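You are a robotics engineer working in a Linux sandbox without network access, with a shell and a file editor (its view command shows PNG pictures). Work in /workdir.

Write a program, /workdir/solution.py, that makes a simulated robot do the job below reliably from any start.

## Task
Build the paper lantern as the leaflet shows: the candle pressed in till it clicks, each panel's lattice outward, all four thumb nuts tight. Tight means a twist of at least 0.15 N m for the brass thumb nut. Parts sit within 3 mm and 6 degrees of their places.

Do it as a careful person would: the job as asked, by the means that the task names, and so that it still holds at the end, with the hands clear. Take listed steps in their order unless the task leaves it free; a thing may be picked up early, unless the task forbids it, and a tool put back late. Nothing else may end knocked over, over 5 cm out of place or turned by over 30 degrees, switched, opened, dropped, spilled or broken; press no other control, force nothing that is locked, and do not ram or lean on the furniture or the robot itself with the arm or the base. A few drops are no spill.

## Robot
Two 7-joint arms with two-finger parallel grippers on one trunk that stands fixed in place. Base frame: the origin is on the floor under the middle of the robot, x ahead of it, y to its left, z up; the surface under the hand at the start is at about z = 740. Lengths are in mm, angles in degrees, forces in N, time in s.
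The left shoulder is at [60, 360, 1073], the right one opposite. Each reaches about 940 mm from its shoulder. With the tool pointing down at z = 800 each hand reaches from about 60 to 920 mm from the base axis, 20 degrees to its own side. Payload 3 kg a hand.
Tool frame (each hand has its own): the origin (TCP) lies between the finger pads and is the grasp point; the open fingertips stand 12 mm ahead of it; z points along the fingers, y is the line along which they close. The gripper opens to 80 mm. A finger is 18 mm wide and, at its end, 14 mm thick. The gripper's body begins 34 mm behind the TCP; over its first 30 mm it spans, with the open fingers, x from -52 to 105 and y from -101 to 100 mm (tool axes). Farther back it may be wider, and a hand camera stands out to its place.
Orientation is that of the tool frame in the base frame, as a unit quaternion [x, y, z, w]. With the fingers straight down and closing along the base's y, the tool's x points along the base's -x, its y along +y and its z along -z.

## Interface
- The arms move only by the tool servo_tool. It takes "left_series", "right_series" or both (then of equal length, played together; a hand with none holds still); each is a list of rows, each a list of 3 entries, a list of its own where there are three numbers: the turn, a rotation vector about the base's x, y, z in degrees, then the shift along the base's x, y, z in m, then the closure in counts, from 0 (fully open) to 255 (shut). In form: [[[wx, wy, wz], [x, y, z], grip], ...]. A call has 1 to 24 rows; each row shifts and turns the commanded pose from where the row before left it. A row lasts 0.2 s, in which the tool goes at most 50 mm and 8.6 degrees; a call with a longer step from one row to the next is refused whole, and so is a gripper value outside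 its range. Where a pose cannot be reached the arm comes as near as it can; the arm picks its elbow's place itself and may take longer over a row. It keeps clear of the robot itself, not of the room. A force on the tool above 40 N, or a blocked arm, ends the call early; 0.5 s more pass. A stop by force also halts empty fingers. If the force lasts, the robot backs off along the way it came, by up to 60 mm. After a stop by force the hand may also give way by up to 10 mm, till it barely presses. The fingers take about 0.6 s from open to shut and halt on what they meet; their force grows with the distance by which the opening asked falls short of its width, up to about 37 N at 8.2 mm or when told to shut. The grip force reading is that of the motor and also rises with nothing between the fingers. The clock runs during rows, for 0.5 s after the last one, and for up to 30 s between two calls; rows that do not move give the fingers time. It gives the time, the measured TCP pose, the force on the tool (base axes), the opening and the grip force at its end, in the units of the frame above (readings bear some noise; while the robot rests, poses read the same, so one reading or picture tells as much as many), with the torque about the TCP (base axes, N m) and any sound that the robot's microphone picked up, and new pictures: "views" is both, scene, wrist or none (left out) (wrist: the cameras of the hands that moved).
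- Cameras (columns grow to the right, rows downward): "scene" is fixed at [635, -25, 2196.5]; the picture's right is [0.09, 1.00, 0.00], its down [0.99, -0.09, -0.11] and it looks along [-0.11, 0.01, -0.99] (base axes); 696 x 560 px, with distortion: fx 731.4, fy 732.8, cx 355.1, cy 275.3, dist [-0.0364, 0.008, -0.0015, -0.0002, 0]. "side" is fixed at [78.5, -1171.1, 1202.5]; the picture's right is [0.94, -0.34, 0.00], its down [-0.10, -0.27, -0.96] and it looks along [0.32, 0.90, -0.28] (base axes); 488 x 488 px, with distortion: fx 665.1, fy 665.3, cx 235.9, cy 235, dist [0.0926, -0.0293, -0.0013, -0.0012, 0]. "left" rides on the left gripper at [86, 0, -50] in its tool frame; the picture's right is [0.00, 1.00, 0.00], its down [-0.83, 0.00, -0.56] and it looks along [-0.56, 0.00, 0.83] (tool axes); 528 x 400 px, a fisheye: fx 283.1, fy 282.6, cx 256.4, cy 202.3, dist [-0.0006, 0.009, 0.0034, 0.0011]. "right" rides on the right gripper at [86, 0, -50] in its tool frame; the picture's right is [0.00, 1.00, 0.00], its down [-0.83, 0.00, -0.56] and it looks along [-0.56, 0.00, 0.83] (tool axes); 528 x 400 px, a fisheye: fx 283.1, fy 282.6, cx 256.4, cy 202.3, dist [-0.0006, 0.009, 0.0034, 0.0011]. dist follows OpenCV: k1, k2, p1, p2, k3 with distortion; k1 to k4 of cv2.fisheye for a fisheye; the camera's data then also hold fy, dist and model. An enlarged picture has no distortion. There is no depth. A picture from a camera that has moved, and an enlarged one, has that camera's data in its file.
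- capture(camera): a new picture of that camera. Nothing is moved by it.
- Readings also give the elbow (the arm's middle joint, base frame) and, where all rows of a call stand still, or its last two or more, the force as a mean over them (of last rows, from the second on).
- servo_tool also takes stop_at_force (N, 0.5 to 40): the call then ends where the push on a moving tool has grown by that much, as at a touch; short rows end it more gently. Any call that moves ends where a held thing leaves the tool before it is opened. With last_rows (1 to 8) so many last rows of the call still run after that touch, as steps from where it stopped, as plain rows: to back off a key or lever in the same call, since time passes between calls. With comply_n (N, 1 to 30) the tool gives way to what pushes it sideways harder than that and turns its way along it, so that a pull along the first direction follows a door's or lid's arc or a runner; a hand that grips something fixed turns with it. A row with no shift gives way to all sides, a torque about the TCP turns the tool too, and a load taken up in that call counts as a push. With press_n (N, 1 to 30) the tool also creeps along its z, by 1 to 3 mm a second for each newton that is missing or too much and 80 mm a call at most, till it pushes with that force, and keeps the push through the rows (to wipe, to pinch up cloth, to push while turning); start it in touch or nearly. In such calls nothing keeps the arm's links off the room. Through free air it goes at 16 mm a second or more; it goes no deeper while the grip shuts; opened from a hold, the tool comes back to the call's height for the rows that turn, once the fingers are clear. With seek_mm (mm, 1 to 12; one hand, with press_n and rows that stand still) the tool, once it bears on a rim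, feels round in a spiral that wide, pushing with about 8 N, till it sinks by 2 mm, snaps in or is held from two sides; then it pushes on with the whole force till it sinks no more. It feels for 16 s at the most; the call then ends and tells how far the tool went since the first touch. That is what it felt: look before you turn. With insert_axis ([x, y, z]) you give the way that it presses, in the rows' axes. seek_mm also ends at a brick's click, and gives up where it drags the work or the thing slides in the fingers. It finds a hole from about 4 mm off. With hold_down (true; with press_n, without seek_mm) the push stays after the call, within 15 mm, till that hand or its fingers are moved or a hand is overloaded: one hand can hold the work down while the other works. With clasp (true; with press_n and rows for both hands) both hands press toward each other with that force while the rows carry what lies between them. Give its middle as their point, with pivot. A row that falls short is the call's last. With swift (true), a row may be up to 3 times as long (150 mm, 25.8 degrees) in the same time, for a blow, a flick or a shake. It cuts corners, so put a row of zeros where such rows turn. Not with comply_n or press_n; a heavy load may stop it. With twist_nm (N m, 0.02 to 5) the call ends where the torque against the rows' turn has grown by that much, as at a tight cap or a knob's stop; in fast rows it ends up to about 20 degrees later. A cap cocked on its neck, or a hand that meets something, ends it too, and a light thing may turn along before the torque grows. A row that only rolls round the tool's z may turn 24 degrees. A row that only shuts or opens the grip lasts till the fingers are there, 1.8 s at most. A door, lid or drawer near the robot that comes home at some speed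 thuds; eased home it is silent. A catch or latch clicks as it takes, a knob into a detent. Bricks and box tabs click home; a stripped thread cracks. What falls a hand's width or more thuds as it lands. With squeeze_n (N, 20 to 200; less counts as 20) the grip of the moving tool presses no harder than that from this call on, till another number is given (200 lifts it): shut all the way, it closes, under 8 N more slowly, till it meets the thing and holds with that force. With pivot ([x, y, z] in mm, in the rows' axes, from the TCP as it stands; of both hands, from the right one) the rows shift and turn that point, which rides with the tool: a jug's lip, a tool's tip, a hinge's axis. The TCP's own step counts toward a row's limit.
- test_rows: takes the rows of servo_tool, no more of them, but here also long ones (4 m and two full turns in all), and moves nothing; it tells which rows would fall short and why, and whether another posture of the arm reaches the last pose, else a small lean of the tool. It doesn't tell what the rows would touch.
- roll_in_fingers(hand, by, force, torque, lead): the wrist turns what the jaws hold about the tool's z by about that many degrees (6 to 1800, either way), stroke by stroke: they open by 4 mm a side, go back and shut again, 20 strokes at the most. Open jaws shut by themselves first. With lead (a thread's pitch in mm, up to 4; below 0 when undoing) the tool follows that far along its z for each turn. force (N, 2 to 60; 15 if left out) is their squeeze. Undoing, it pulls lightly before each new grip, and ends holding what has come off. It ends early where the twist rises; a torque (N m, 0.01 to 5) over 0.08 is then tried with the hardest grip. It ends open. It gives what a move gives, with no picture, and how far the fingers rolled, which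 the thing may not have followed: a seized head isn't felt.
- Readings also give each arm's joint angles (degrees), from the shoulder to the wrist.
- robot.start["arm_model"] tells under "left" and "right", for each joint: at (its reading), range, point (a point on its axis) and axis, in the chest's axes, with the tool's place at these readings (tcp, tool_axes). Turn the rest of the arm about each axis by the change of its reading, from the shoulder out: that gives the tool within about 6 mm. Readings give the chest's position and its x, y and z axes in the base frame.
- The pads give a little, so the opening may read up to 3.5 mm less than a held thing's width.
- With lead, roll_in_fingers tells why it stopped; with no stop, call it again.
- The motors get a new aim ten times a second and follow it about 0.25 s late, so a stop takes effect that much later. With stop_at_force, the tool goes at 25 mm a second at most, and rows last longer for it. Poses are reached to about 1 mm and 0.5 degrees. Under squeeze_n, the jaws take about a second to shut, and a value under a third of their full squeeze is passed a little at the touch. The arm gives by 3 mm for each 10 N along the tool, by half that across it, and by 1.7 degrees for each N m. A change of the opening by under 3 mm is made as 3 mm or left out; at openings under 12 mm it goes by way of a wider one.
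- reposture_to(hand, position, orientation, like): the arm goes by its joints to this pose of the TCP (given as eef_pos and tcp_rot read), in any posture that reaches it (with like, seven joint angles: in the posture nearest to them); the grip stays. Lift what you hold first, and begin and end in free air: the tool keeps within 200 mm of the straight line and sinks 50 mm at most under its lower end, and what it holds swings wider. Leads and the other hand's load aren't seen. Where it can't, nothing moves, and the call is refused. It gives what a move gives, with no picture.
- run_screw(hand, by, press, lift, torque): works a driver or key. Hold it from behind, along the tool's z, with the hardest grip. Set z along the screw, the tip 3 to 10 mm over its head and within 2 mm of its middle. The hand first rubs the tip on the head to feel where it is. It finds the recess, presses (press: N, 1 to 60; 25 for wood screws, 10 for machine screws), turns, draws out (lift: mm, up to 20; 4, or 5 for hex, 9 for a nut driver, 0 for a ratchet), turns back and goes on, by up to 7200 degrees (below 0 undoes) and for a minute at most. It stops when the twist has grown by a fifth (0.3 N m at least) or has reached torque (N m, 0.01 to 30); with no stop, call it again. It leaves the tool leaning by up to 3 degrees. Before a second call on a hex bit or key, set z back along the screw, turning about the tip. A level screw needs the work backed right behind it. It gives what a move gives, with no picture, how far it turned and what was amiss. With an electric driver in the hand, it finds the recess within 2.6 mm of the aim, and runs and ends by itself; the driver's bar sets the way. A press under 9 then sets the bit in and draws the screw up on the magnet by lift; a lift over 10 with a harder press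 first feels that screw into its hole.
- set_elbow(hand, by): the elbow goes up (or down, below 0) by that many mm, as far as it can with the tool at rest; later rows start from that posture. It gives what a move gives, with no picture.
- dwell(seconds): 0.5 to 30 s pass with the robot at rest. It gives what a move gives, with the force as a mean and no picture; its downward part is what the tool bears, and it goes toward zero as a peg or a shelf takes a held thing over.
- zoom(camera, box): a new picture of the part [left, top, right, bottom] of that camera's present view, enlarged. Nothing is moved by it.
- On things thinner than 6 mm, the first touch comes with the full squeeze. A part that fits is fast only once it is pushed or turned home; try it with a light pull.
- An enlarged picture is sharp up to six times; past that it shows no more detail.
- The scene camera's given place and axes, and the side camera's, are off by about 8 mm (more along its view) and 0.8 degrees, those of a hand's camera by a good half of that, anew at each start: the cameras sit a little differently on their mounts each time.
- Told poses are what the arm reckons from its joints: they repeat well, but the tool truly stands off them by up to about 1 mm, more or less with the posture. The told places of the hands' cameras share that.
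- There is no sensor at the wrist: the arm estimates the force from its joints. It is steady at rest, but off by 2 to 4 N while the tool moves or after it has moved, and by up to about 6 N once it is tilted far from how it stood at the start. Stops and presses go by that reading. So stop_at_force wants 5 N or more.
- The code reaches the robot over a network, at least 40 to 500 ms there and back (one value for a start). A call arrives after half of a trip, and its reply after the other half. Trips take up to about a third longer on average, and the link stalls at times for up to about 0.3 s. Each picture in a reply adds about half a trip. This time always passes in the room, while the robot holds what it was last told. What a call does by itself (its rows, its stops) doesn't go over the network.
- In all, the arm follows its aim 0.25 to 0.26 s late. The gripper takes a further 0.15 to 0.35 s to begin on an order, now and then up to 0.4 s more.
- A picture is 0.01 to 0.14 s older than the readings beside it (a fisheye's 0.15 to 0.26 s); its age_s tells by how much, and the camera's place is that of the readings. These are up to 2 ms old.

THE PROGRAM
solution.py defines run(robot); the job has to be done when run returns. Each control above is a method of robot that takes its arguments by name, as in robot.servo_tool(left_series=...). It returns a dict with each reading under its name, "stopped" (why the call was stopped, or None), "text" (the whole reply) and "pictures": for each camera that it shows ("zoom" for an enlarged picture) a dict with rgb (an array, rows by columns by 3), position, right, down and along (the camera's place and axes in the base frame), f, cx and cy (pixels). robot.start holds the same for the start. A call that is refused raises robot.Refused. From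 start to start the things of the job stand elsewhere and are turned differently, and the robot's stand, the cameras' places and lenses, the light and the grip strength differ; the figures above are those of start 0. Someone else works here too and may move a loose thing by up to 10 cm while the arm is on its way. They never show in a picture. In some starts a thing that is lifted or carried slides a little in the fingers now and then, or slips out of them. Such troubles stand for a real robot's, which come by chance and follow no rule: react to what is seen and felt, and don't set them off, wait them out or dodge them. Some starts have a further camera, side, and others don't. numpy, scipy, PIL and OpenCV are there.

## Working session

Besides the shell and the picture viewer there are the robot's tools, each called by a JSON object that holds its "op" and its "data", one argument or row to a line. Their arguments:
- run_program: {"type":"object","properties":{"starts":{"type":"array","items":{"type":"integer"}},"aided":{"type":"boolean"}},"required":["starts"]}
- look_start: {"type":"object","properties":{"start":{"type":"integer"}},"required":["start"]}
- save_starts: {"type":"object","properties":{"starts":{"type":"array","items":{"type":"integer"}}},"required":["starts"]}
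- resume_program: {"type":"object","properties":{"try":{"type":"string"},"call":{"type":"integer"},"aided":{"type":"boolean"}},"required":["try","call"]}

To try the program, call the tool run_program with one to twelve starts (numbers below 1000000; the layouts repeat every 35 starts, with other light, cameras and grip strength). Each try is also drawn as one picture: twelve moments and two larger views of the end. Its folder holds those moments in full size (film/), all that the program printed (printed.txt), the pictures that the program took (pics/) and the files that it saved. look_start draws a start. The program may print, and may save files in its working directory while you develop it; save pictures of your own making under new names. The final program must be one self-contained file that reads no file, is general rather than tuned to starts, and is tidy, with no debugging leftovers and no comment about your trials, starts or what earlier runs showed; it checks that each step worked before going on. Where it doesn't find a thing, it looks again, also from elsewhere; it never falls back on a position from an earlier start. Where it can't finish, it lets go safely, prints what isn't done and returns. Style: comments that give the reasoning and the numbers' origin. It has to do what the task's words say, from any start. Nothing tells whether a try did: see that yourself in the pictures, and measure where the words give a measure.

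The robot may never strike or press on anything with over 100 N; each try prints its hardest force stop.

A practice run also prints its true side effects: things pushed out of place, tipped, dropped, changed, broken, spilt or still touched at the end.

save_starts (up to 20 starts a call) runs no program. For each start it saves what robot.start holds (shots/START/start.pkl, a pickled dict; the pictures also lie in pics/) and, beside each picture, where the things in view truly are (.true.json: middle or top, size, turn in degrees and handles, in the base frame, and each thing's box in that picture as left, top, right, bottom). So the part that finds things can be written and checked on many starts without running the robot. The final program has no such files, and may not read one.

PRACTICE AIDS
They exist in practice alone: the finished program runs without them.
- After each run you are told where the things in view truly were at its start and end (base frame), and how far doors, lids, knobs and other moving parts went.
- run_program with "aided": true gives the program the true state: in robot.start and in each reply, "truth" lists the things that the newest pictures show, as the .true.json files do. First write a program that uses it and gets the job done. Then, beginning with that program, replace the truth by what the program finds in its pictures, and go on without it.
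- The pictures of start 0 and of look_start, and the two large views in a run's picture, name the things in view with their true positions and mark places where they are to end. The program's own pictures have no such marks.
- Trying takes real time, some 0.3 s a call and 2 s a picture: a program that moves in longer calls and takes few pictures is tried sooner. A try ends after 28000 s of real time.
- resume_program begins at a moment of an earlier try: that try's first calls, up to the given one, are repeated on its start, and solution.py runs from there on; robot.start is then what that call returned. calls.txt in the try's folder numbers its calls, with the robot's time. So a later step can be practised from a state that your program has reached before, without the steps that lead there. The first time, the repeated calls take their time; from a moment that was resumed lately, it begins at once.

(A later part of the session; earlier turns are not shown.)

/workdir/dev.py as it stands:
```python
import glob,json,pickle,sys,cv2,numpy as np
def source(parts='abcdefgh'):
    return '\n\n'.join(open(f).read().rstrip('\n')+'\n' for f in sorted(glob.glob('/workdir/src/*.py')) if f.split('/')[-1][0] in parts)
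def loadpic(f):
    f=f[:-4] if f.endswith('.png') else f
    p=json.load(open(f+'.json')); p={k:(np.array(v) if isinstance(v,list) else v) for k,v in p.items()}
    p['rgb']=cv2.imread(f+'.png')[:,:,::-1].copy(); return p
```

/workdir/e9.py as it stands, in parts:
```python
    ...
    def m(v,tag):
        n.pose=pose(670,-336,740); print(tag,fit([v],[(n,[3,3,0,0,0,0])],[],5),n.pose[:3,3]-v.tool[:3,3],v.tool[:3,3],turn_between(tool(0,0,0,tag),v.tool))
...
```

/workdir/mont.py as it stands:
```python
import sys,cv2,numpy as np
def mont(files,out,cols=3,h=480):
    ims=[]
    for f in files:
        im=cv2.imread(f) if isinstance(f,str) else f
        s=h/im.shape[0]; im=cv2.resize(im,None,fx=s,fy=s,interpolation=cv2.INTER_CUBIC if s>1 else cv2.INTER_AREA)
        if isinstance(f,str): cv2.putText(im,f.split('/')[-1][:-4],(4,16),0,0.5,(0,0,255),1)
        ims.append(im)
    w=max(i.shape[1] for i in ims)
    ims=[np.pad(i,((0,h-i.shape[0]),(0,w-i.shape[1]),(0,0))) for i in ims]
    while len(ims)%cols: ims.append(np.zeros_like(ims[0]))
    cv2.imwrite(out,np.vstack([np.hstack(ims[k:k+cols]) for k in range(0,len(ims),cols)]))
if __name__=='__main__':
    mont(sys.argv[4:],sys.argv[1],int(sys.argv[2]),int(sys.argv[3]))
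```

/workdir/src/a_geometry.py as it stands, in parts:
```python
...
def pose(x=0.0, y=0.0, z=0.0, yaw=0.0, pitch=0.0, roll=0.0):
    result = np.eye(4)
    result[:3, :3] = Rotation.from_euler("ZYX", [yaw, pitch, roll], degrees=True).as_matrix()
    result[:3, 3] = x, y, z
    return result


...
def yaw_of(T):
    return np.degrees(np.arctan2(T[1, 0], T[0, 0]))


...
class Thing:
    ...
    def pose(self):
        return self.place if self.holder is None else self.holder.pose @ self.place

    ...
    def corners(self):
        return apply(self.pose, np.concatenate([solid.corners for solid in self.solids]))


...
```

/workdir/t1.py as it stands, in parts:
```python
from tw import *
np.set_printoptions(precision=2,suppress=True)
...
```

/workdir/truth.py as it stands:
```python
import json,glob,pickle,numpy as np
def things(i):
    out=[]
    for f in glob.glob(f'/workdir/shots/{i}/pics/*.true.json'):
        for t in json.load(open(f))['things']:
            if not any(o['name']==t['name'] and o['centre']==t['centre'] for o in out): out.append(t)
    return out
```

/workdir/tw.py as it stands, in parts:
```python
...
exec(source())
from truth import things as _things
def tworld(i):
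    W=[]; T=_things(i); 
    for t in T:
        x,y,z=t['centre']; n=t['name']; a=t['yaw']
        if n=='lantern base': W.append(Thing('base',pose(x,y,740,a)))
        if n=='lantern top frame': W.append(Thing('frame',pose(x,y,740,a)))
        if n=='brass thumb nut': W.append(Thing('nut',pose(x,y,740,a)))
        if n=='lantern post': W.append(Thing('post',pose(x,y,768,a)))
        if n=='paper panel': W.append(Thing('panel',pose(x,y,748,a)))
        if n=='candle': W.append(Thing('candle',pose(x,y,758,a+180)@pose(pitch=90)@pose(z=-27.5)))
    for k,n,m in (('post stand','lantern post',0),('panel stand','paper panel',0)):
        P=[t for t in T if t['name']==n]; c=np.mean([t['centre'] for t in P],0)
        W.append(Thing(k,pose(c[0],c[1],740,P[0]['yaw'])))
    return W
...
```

View /workdir/start0/pics/000_scene.png

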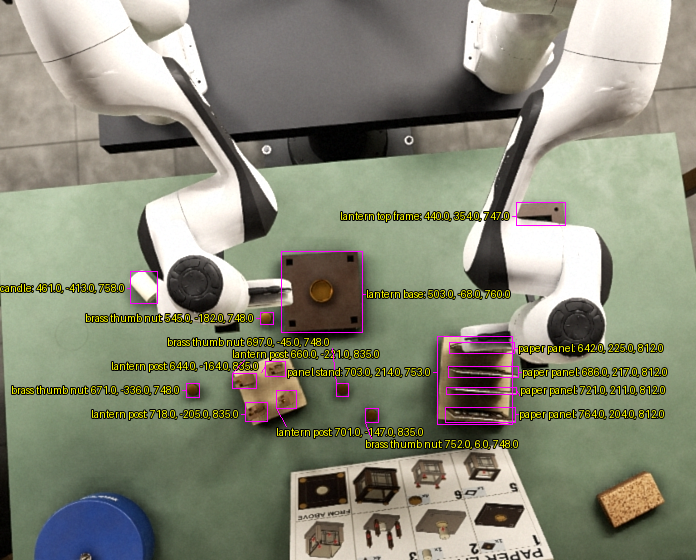

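```bash
cd /workdir; cat > t_lay.py <<'E'
from tw import *
import collections
names=collections.Counter()
ims=[]
def plot(W,extra=(),label=''):
    im=np.full((230,330,3),255,np.uint8)
    P=lambda p:(int(165-p[1]/4.4),int(228-(p[0]-150)/4.4))
    col={'base':(0,0,120),'frame':(0,120,200),'nut':(0,180,180),'post':(0,90,0),'panel':(200,0,0),'candle':(200,0,200)}
    for t in W:
        c=t.corners(); h=cv2.convexHull(np.array([P(p) for p in c],np.int32))
        cv2.polylines(im,[h],True,col.get(t.kind,(128,128,128)),1)
    for s in (360,-360): cv2.circle(im,P((60,s)),int(665/4.4),(220,220,220),1); cv2.circle(im,P((60,s)),int(790/4.4),(220,220,220),1)
    for e in extra: cv2.circle(im,P(e),3,(0,0,0),-1)
    cv2.putText(im,label,(3,14),0,.5,(0,0,0)); cv2.rectangle(im,(0,0),(329,229),(0,0,0))
    return im
if __name__=='__main__':
  for i in range(35):
    T=_things(i); 
    for t in T: names[t['name']]+=1
    known={'lantern base','lantern top frame','brass thumb nut','lantern post','paper panel','candle','panel stand','post stand'}
    ims.append(plot(tworld(i),[t['centre'] for t in T if t['name'] not in known],str(i)))
  print(names)
  ims.append(ims[0]*0)
  cv2.imwrite('view/lay.png',np.vstack([np.hstack(ims[k:k+6]) for k in range(0,36,6)]))
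E
sed -i 's/^from truth import things as _things/from truth import things as _things/' tw.py; sed -i 's/^from tw import \*/from tw import *\nfrom tw import _things/' t_lay.py; python3 t_lay.py
```

```text
Counter({'lantern post': 140, 'paper panel': 140, 'brass thumb nut': 140, 'lantern base': 35, 'lantern top frame': 35, 'candle': 35, 'panel stand': 21, 'post stand': 14})
```

View /workdir/view/lay.png

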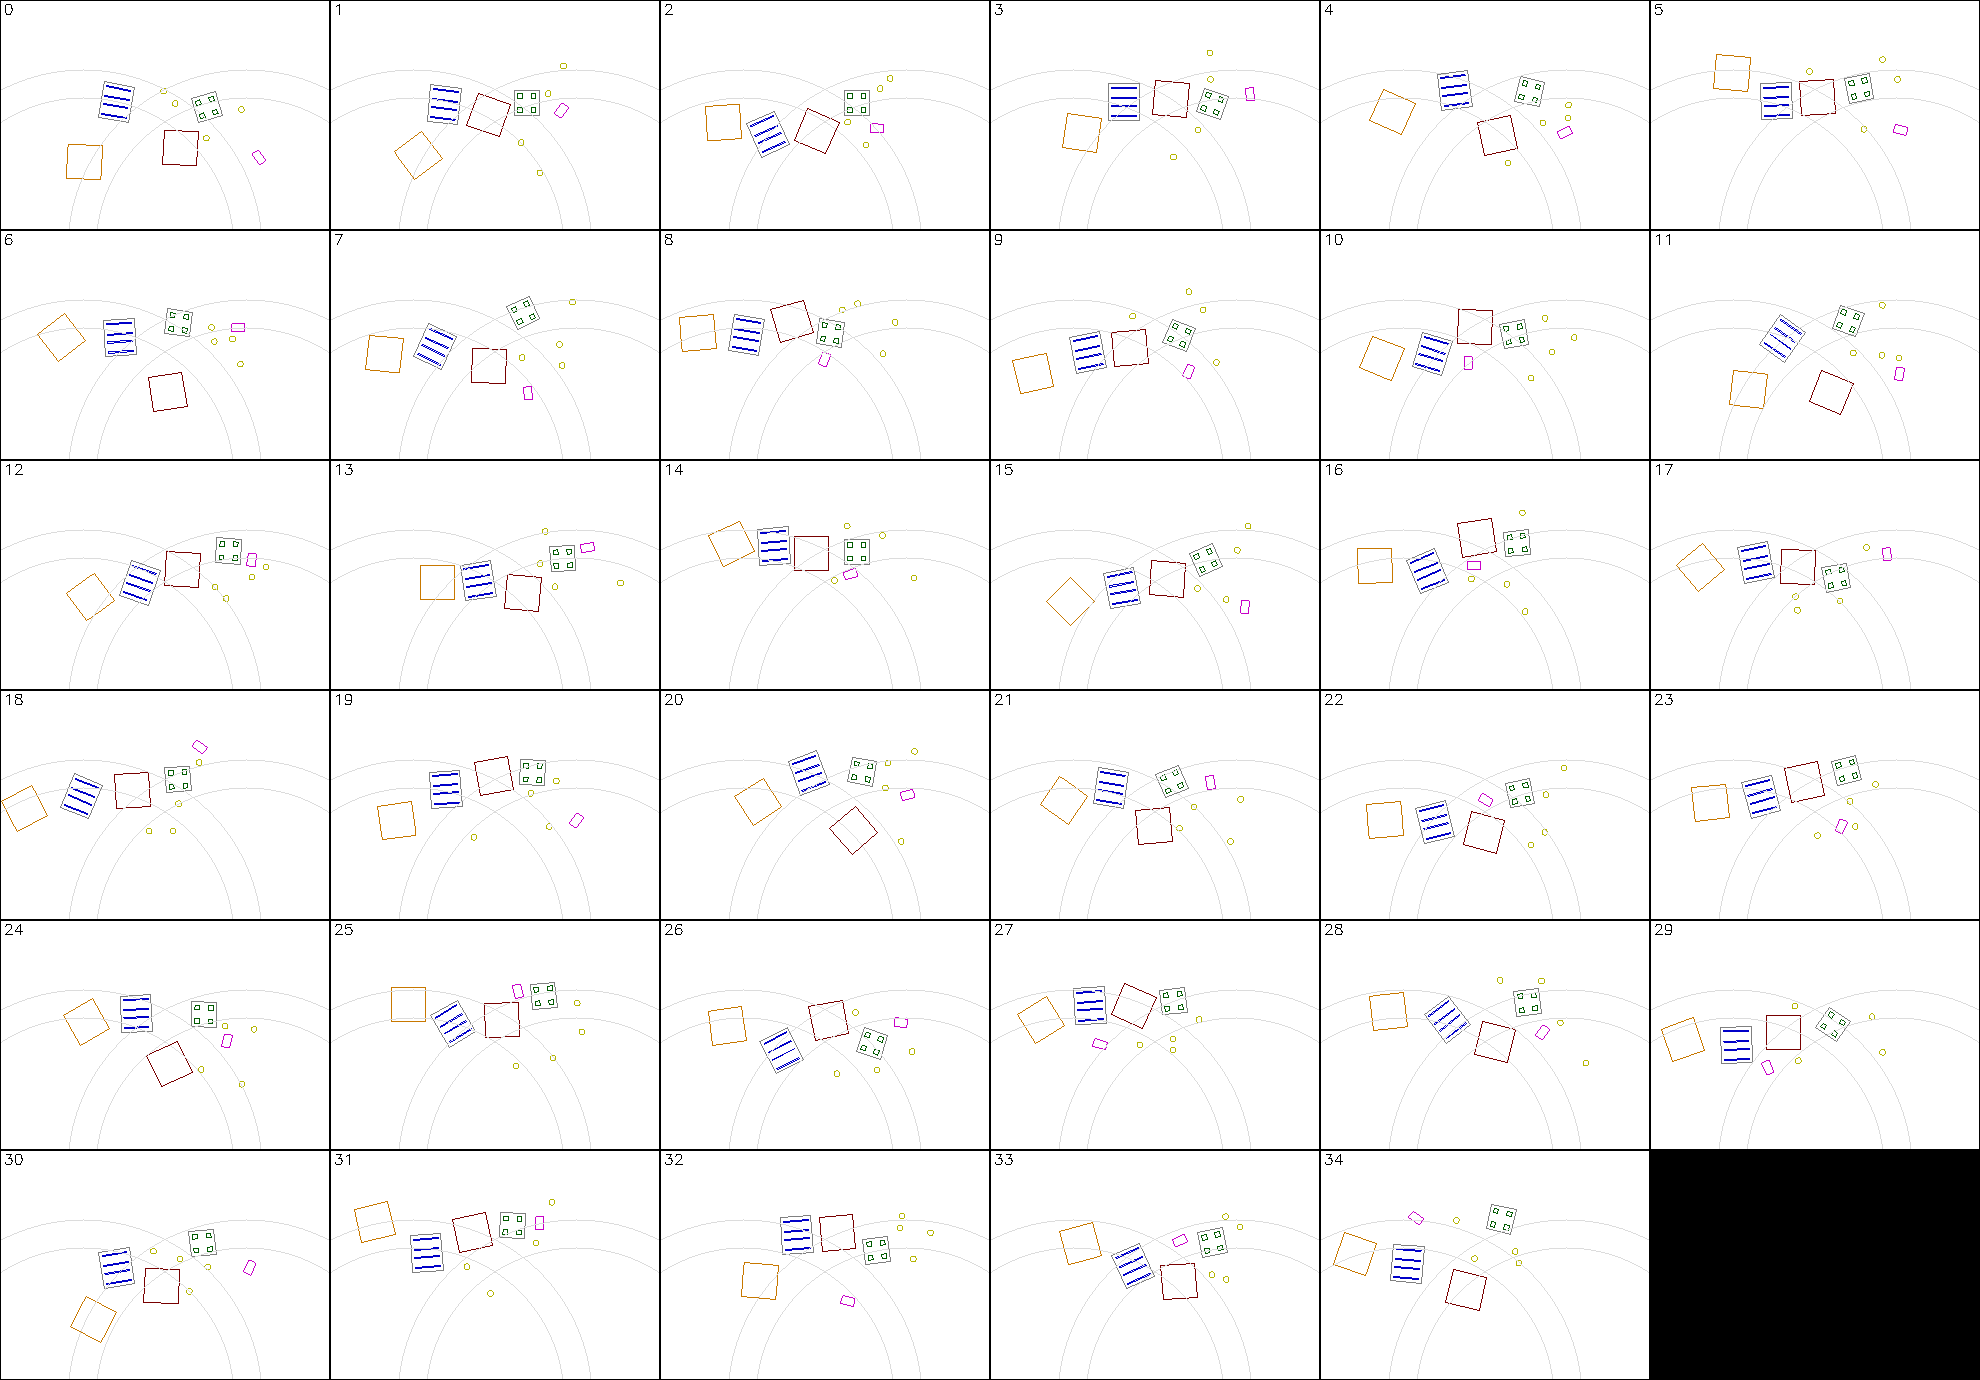

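```bash
cd /workdir; ls runs/009_start16/pics; python3 mont.py view/m.png 3 400 shots/0/pics/*side.png $(ls shots/{7,16,34,18,3}/pics/*side.png 2>/dev/null | head -2) runs/009_start16/pics/*.png; cat t_survey.py
```

```text
000_left.json
000_left.png
000_right.json
000_right.png
000_scene.json
000_scene.png
000_side.json
000_side.png
003_right.json
003_right.png
006_right.json
006_right.png
010_left.json
010_left.png
from tw import *
import time
from mont import mont
out=[]
for i in (8,16,20,27,34,6):
    pics=[loadpic(f) for f in sorted(glob.glob(f'runs/009_start{i}/pics/0*t.png')) if '/000' not in f]
    views=[View(p,MOUNT,colour_balance(p),hand_solids(80)) for p in pics]
    W=[]; TW=tworld(i); s=''
    for kind in ['post stand','panel stand','base','frame','candle']+['nut']*5:
        t0=time.time(); g=mkgroup(kind)
        if kind=='panel stand':
            g[0].pose=pose(600,0,740,-90)
            for q in g[1:]: q.solids=[box(WHITE,109,4.5,(0,129))] if 0 else q.solids
        sc=search(views,g,W); W+=g
        c=g[0].corners().mean(0); tt=min([t for t in TW if t.kind==kind],key=lambda t:np.linalg.norm(t.corners().mean(0)-c))
        sym=CLUES[kind][3] or 1
        s+=f'{kind} {sc:.2f} {(c-tt.corners().mean(0))[:2].round().astype(int)} {(yaw_of(g[0].pose@(pose(pitch=-90) if kind=="candle" else np.eye(4)))-yaw_of(tt.pose@(pose(pitch=-90) if kind=="candle" else np.eye(4)))+sym/2)%sym-sym/2:.0f} {time.time()-t0:.1f}s | '
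    print(i,s)
```

View /workdir/view/m.png

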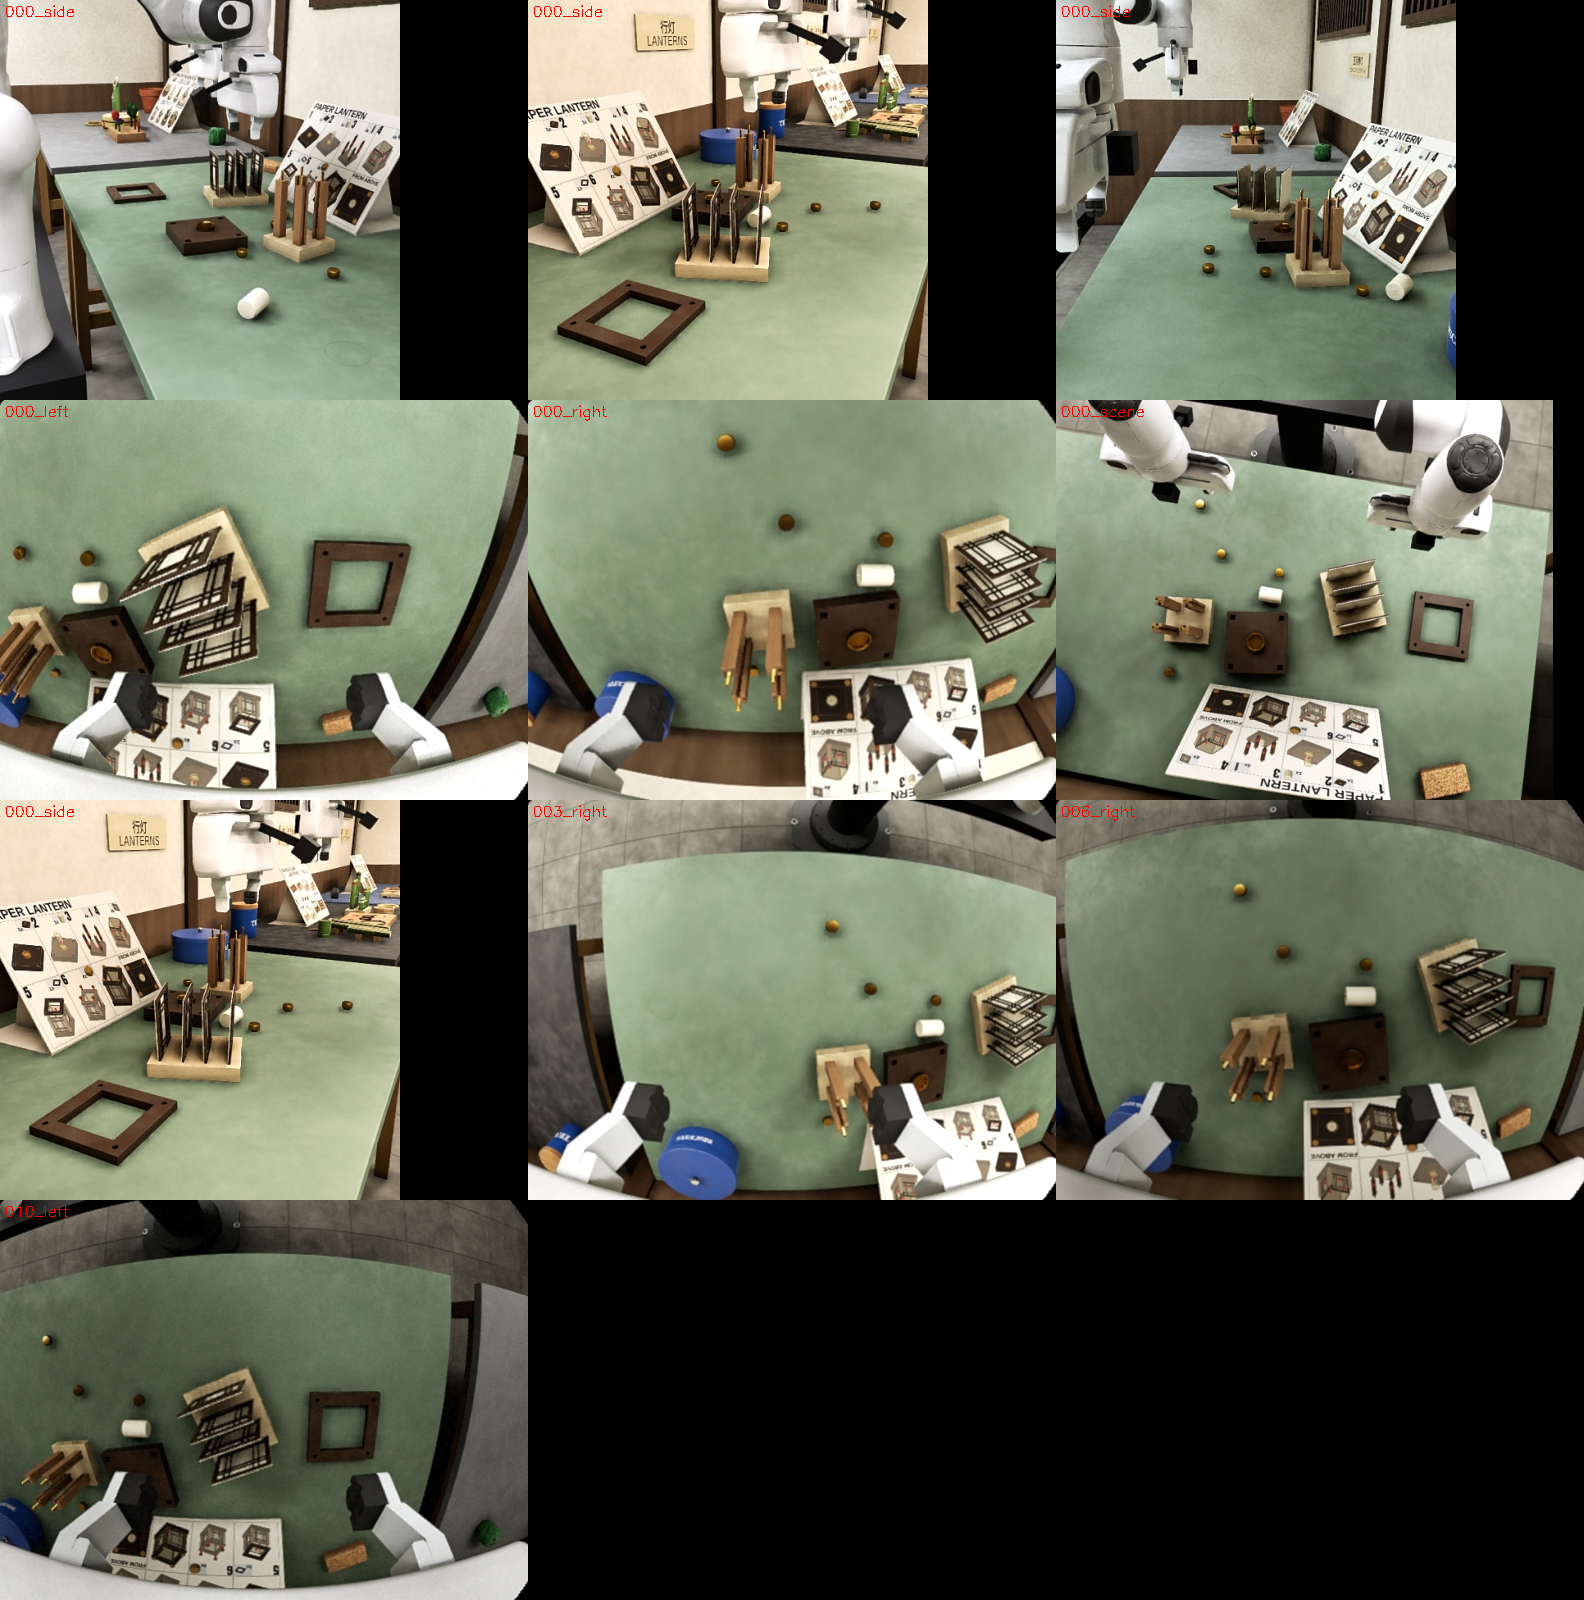

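```bash
cd /workdir; python3 - <<'E'
from tw import *
for i in range(35):
    W=tworld(i); st=[t for t in W if t.kind=='post stand'][0]; ps=[t for t in W if t.kind=='post']
    s=''
    for p in sorted(ps,key=lambda p:(p.pose[0,3])):
        d=st.pose[:2,3]-p.pose[:2,3]; s+=f' {round(((yaw_of(p.pose)+45-np.degrees(np.arctan2(d[1],d[0])))%360)/90)%4}'
    print(i,s,[round(yaw_of(t.pose)) for t in W if t.kind=='panel'],end=' | ' if i%3<2 else '\n')
E
ls runs/014_start0 runs/013_start0 runs/017_start0; python3 mont.py view/m.png 6 420 runs/014_start0/p?a.png runs/013_start0/c0.png runs/017_start0/p0a.png runs/014_start0/p?c.png runs/014_start0/p0b.png runs/014_start0/s1.png
```

```text
0  1 3 0 0 [-100, -100, -100, -100] | 1  1 3 0 0 [-96, -96, -96, -96] | 2  1 3 0 0 [-66, -66, -66, -66]
3  3 1 0 0 [-90, -90, -90, -90] | 4  3 1 0 0 [-83, -83, -83, -83] | 5  1 3 0 0 [-88, -88, -88, -88]
6  3 1 0 0 [-86, -86, -86, -86] | 7  1 3 0 0 [-115, -115, -115, -115] | 8  3 1 0 0 [-99, -99, -99, -99]
9  3 1 0 0 [-78, -78, -78, -78] | 10  1 3 0 0 [-107, -107, -107, -107] | 11  3 1 0 0 [-125, -125, -125, -125]
12  3 1 0 0 [-109, -109, -109, -109] | 13  1 3 0 0 [-81, -81, -81, -81] | 14  1 3 0 0 [-86, -86, -86, -86]
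15  1 3 0 0 [-79, -79, -79, -79] | 16  1 3 0 0 [-68, -68, -68, -68] | 17  1 3 0 0 [-79, -79, -79, -79]
18  1 3 0 0 [-112, -112, -112, -112] | 19  3 1 0 0 [-86, -86, -86, -86] | 20  3 1 0 0 [-70, -70, -70, -70]
21  1 3 0 0 [-98, -98, -98, -98] | 22  1 3 0 0 [-76, -76, -76, -76] | 23  1 3 0 0 [-75, -75, -75, -75]
24  3 1 0 0 [-88, -88, -88, -88] | 25  1 3 0 0 [-59, -59, -59, -59] | 26  3 1 0 0 [-63, -63, -63, -63]
27  1 3 0 0 [-87, -87, -87, -87] | 28  1 3 0 0 [-52, -52, -52, -52] | 29  3 1 0 0 [-88, -88, -88, -88]
30  1 3 0 0 [-81, -81, -81, -81] | 31  3 1 0 0 [-86, -86, -86, -86] | 32  1 3 0 0 [-86, -86, -86, -86]
33  1 3 0 0 [-66, -66, -66, -66] | 34  3 1 0 0 [-95, -95, -95, -95] | runs/013_start0:
c0.png
c1.png
c2.png
c3.png
c4.png
c5.png
c6.png
c7.png
c8.png
calls.txt
film
film.png
pics
printed.txt
solution.py

runs/014_start0:
calls.txt
film
film.png
p0a.png
p0b.png
p0c.png
p1a.png
p1b.png
p1c.png
p2a.png
p2b.png
p2c.png
p3a.png
p3b.png
p3c.png
pics
printed.txt
s0.png
s1.png
solution.py

runs/017_start0:
calls.txt
film
film.png
h0.png
h1.png
pics
printed.txt
solution.py[ WARN:0@0.111] global loadsave.cpp:275 findDecoder imread_('runs/017_start0/p0a.png'): can't open/read file: check file path/integrity
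Traceback (most recent call last):
  File "/workdir/mont.py", line 14, in <module>
    mont(sys.argv[4:],sys.argv[1],int(sys.argv[2]),int(sys.argv[3]))
    ~~~~^^^^^^^^^^^^^^^^^^^^^^^^^^^^^^^^^^^^^^^^^^^^^^^^^^^^^^^^^^^^
  File "/workdir/mont.py", line 6, in mont
    s=h/im.shape[0]; im=cv2.resize(im,None,fx=s,fy=s,interpolation=cv2.INTER_CUBIC if s>1 else cv2.INTER_AREA)
        ^^^^^^^^
AttributeError: 'NoneType' object has no attribute 'shape'
```

View /workdir/view/m.png

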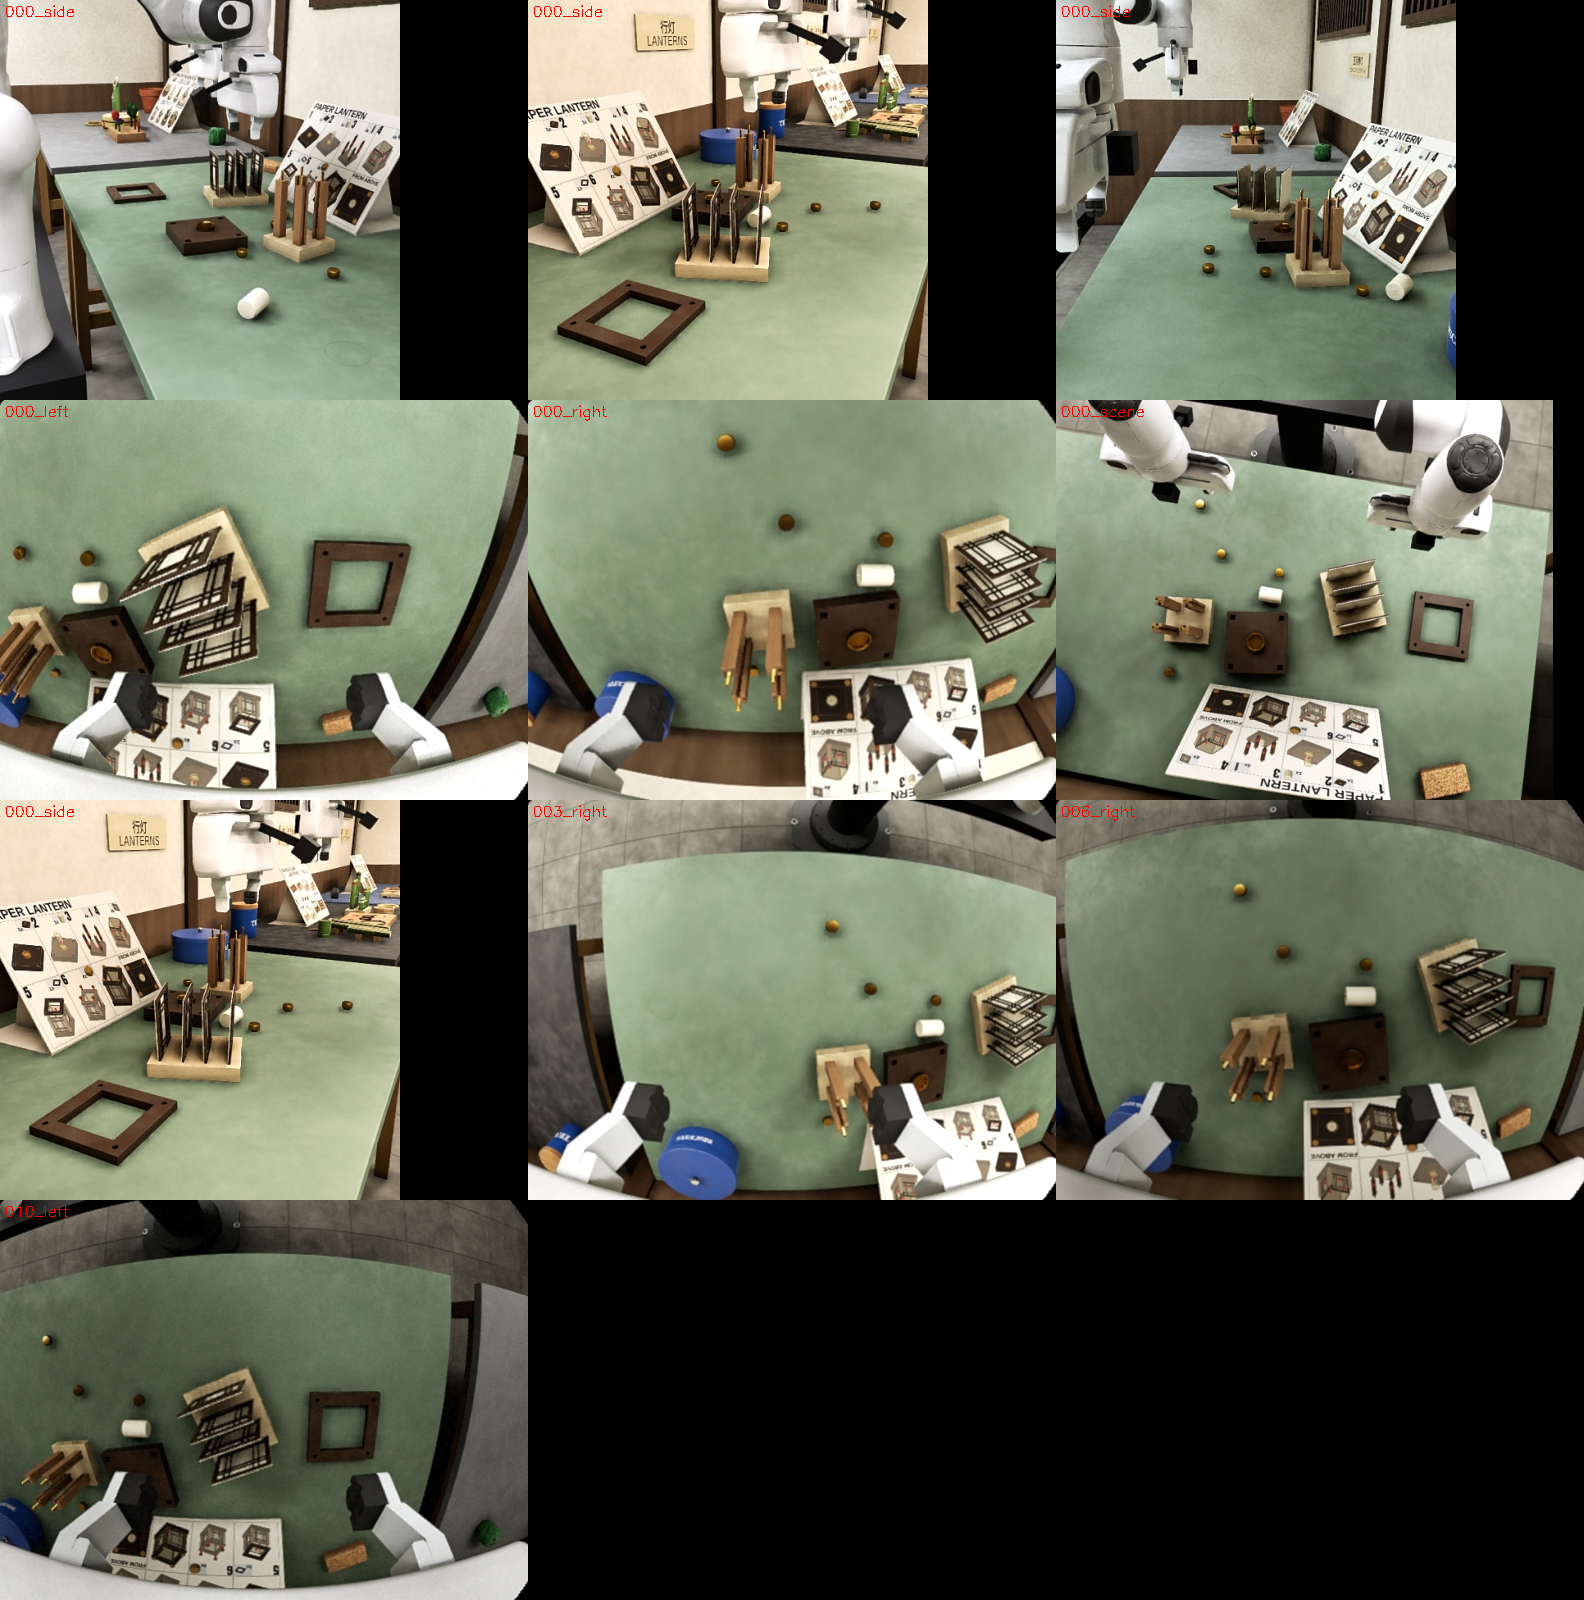

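```bash
cd /workdir; python3 mont.py view/m.png 7 400 runs/014_start0/p?a.png runs/013_start0/c0.png runs/014_start0/p0c.png runs/014_start0/p0b.png && python3 -c "
import cv2; print(cv2.imread('view/m.png').shape)"
```

```text
(400, 2800, 3)
```

View /workdir/view/m.png

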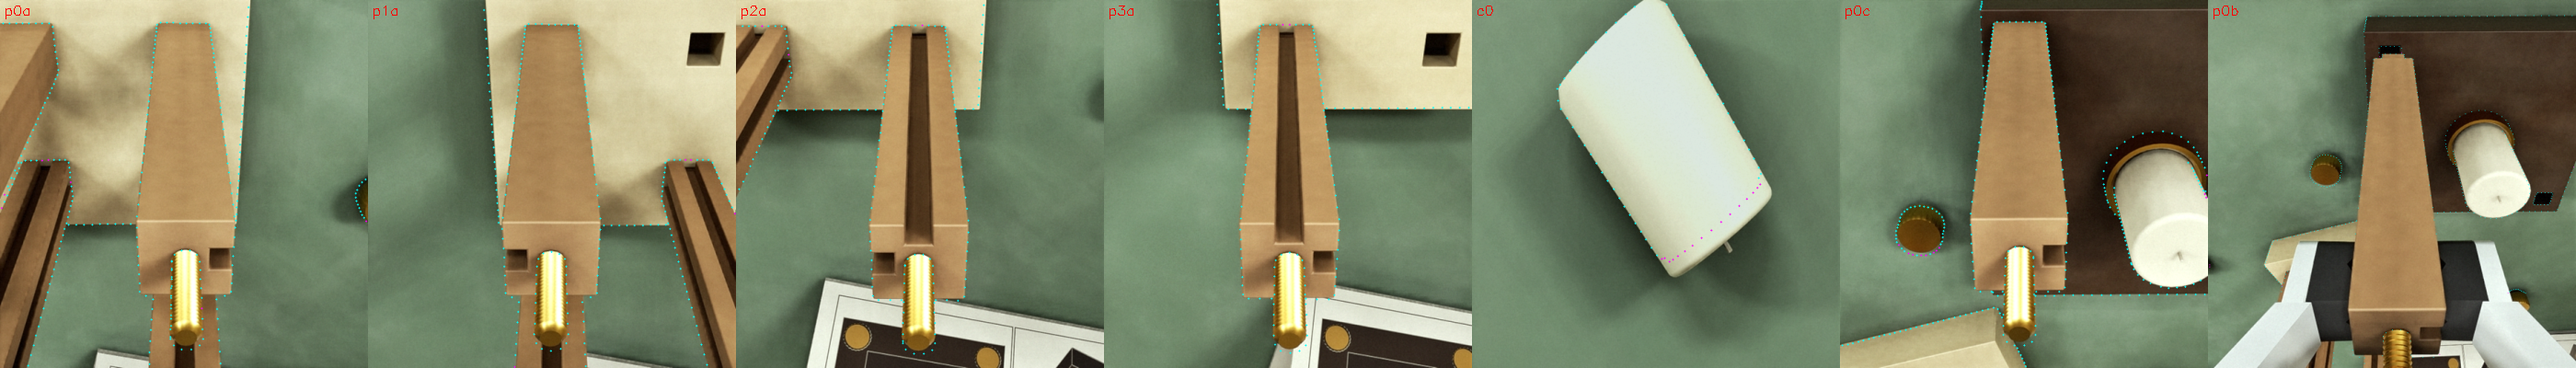

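```bash
cd /workdir; cat e1.py t1.py; python3 - <<'E'
import pickle
s=pickle.load(open('shots/3/start.pkl','rb'))
print({k:(v if k not in('pictures','text','arm_model','truth') else '...') for k,v in s.items()})
for i in range(0,35,3):
    s=pickle.load(open(f'shots/{i}/start.pkl','rb')); print(s['left_eef_pos'],s['left_tcp_rot'],s['right_eef_pos'],s['right_tcp_rot'],s['chest position'])
E
tail -5 runs/019_start0/printed.txt | cut -c1-900
```

```text
def run(robot):
    W=tworld(robot.start['truth']); base=K(W,'base')[0]
    L,R=Arm(robot,'left'),Arm(robot,'right')
    pics={}
    L.move(tool(400,560,1120))
    for a in (R,L):
        x,y=base.pose[:2,3]; az=np.degrees(np.arctan2(y-a.shoulder[1],x-60)); views=[]
        for k,(dq,z,d) in enumerate([(0,1150,0),(0,970,0),(90,970,0),(-90,970,0),(-180,970,0),(-180,1150,0)]):
            swing(a,tool(x,y,z,az+a.side*dq))
            if k==0: views.append(a.look())
            views.append(a.zoom(base.corners()))
        b=Thing('base',base.pose)
        print(fit(views,[(b,[5,5,0,0,0,3]),(a.mount,[4,4,4,.5,.5,.5])],W[1:] if W[0] is base else [w for w in W if w is not base],12,parts=[b]),pp(b.pose),pp(inverse(MOUNT)@a.mount.pose))
        pickle.dump(views,open(a.name+'.pkl','wb')) if 0 else None
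        for k,v in enumerate(views): draw(v,[b],f'{a.name}{k}')
        print(robot.test_rows(**a.rows([tool(1000,0,1000,tool_yaw(a.aim))],a.aim)))
        print(robot.test_rows(**a.rows([a.aim],a.aim)))
        swing(a,tool(400,560*a.side,1120))
from tw import *
np.set_printoptions(precision=2,suppress=True)
MR=Thing('camera',MOUNT@pose(-0.39,1.67,6.46,0.15,0.04,0.1),solids=[])
ML=Thing('camera',MOUNT@pose(0.43,-1.02,0.14,0.13,0.18,-0.2),solids=[])
bal={'r':colour_balance(loadpic('runs/018_start0/pics/141_right')),'l':colour_balance(loadpic('shots/0/pics/000_left'))}
out=[]
for f,M,h in (('runs/018_start0/pics/141_right',MR,'r'),(sorted(glob.glob('runs/019_start0/pics/*left.png'))[-1],ML,'l')):
    p=loadpic(f); v=View(p,M,bal[h],[])
    y,z=np.meshgrid(np.arange(-50,50,.1),np.arange(25,-25,-.1))
    P=apply(v.tool,np.stack([9+0*y,y,z],-1)); im=np.clip(v.colours(v.project(P))*1.3,0,255).astype(np.uint8)[:,:,::-1].copy()
    for k in range(0,1000,50): im[::4,k]=(0,0,255)
    for k in range(0,500,50): im[k,::4]=(0,0,255)
    out.append(im)
cv2.imwrite('view/a.png',np.vstack(out))
fs=sorted(glob.glob('runs/011_start0/pics/*zoom.png'))
for h,M,ff in (('r',MR,fs[:6]),('l',ML,fs[6:])):
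    for f in ff:
        v=View(loadpic(f),M,bal[h],[]); b=Thing('base',pose(502.8,-67.5,740,87.8))
        s=fit([v],[(b,[3,3,0,0,0,2])],[],3); a=b.pose[:3,3].copy(); s=fit([v],[(b,[3,3,5,2,2,2])],[],3)
        print(h,v.tool[:3,3],round(tool_yaw(v.tool)),a,b.pose[:3,3],Rotation.from_matrix(b.pose[:3,:3]@pose(yaw=-87.8)[:3,:3]).as_rotvec(degrees=True),s)
{'stopped': None, 'text': '...', 'time_s': 0.0, 'left_eef_pos': [585.7, 243.2, 1096.0], 'left_tcp_rot': [0.001, 1.0, 0.0, 0.0], 'left_ft_force': [0.0, 0.0, 0.0], 'left_ft_torque': [0.0, 0.0, 0.0], 'left_opening': 80.1, 'left_finger_force': 0.0, 'left_joint angles': [5.3, -2.7, 7.1, 117.9, 0.4, 64.7, 12.1], 'left_elbow': [125.9, 344.0, 1391.9], 'right_eef_pos': [364.9, -648.7, 1015.1], 'right_tcp_rot': [0.0, 1.0, 0.0, 0.0], 'right_ft_force': [0.0, 0.0, 0.0], 'right_ft_torque': [0.0, 0.0, 0.0], 'right_opening': 80.1, 'right_finger_force': 0.0, 'right_joint angles': [-44.1, -17.9, 0.6, 146.8, 0.2, 51.1, -43.6], 'right_elbow': [47.0, -346.0, 1398.9], 'chest position': [0.2, 0.1, 1073.0], 'chest axes': [[1.0, 0.0, 0.0], [0.0, 1.0, 0.0], [0.0, 0.0, 1.0]], 'pictures': '...', 'arm_model': '...'}
[627.2, 243.6, 1050.9] [0.0, 1.0, 0.0, 0.0] [530.1, -206.4, 1023.7] [0.003, 1.0, 0.001, 0.0] [-0.0, 0.0, 1073.0]
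[585.7, 243.2, 1096.0] [0.001, 1.0, 0.0, 0.0] [364.9, -648.7, 1015.1] [0.0, 1.0, 0.0, 0.0] [0.2, 0.1, 1073.0]
[527.6, 353.9, 1070.9] [0.0, 1.0, 0.0, 0.0] [577.4, -230.3, 1071.7] [-0.001, 1.0, 0.0, 0.0] [-0.2, 0.1, 1072.8]
[480.1, 281.2, 1001.5] [0.0, 1.0, 0.0, 0.0] [629.4, -154.4, 1038.8] [-0.001, 1.0, 0.0, 0.0] [0.0, -0.1, 1072.9]
[522.8, 171.4, 991.3] [-0.001, 1.0, 0.0, -0.001] [553.3, -263.7, 1088.0] [0.0, 1.0, 0.0, 0.0] [0.1, -0.0, 1073.1]
[560.1, 159.7, 1083.3] [-0.001, 1.0, -0.001, 0.0] [568.3, -278.5, 1049.7] [0.001, 1.0, 0.0, -0.001] [-0.1, 0.0, 1073.0]
[449.1, 304.0, 1094.1] [0.003, 1.0, 0.0, 0.0] [433.4, -551.6, 1033.6] [0.0, 1.0, 0.0, 0.0] [0.0, -0.0, 1073.2]
[477.9, 228.3, 1024.7] [0.0, 1.0, 0.0, 0.0] [587.3, -243.9, 1015.3] [0.001, 1.0, 0.0, 0.0] [-0.0, 0.0, 1073.0]
[596.9, 253.6, 1065.8] [0.001, 1.0, 0.0, 0.0] [609.2, -175.3, 1072.9] [0.0, 1.0, 0.0, 0.0] [-0.0, -0.1, 1072.9]
[500.2, 338.5, 1080.2] [0.0, 1.0, 0.0, 0.0] [412.8, -588.2, 1057.1] [0.001, 1.0, 0.0, 0.001] [0.3, 0.2, 1073.0]
[524.5, 298.3, 1036.0] [0.001, 1.0, 0.0, 0.0] [671.8, -190.5, 1041.3] [0.001, 1.0, 0.0, 0.0] [-0.1, 0.0, 1072.9]
[545.9, 137.3, 1001.2] [0.001, 1.0, 0.0, 0.0] [597.0, -252.4, 1045.8] [0.001, 1.0, 0.0, 0.0] [-0.1, 0.0, 1072.9]
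roll 362.6 [ 439.1 -127.4  935.2] aim [ 438.9 -125.1  936.8] F [-0.1  2.   0.3] T [-0.42 -0.02  0.07] o 35.8  {}
['stopped', 'text', 'time_s', 'chest position', 'chest axes', 'fingers rolled', 'strokes', 'pictures']

roll 426.5 [ 439.6 -127.   935.9] aim [ 438.9 -125.1  936.8] F [-1.5  0.8 -0.6] T [-0.07 -0.15  0.09] o 36.6  the torque asked for {}
['stopped', 'text', 'time_s', 'chest position', 'chest axes', 'fingers rolled', 'strokes', 'pictures']
```

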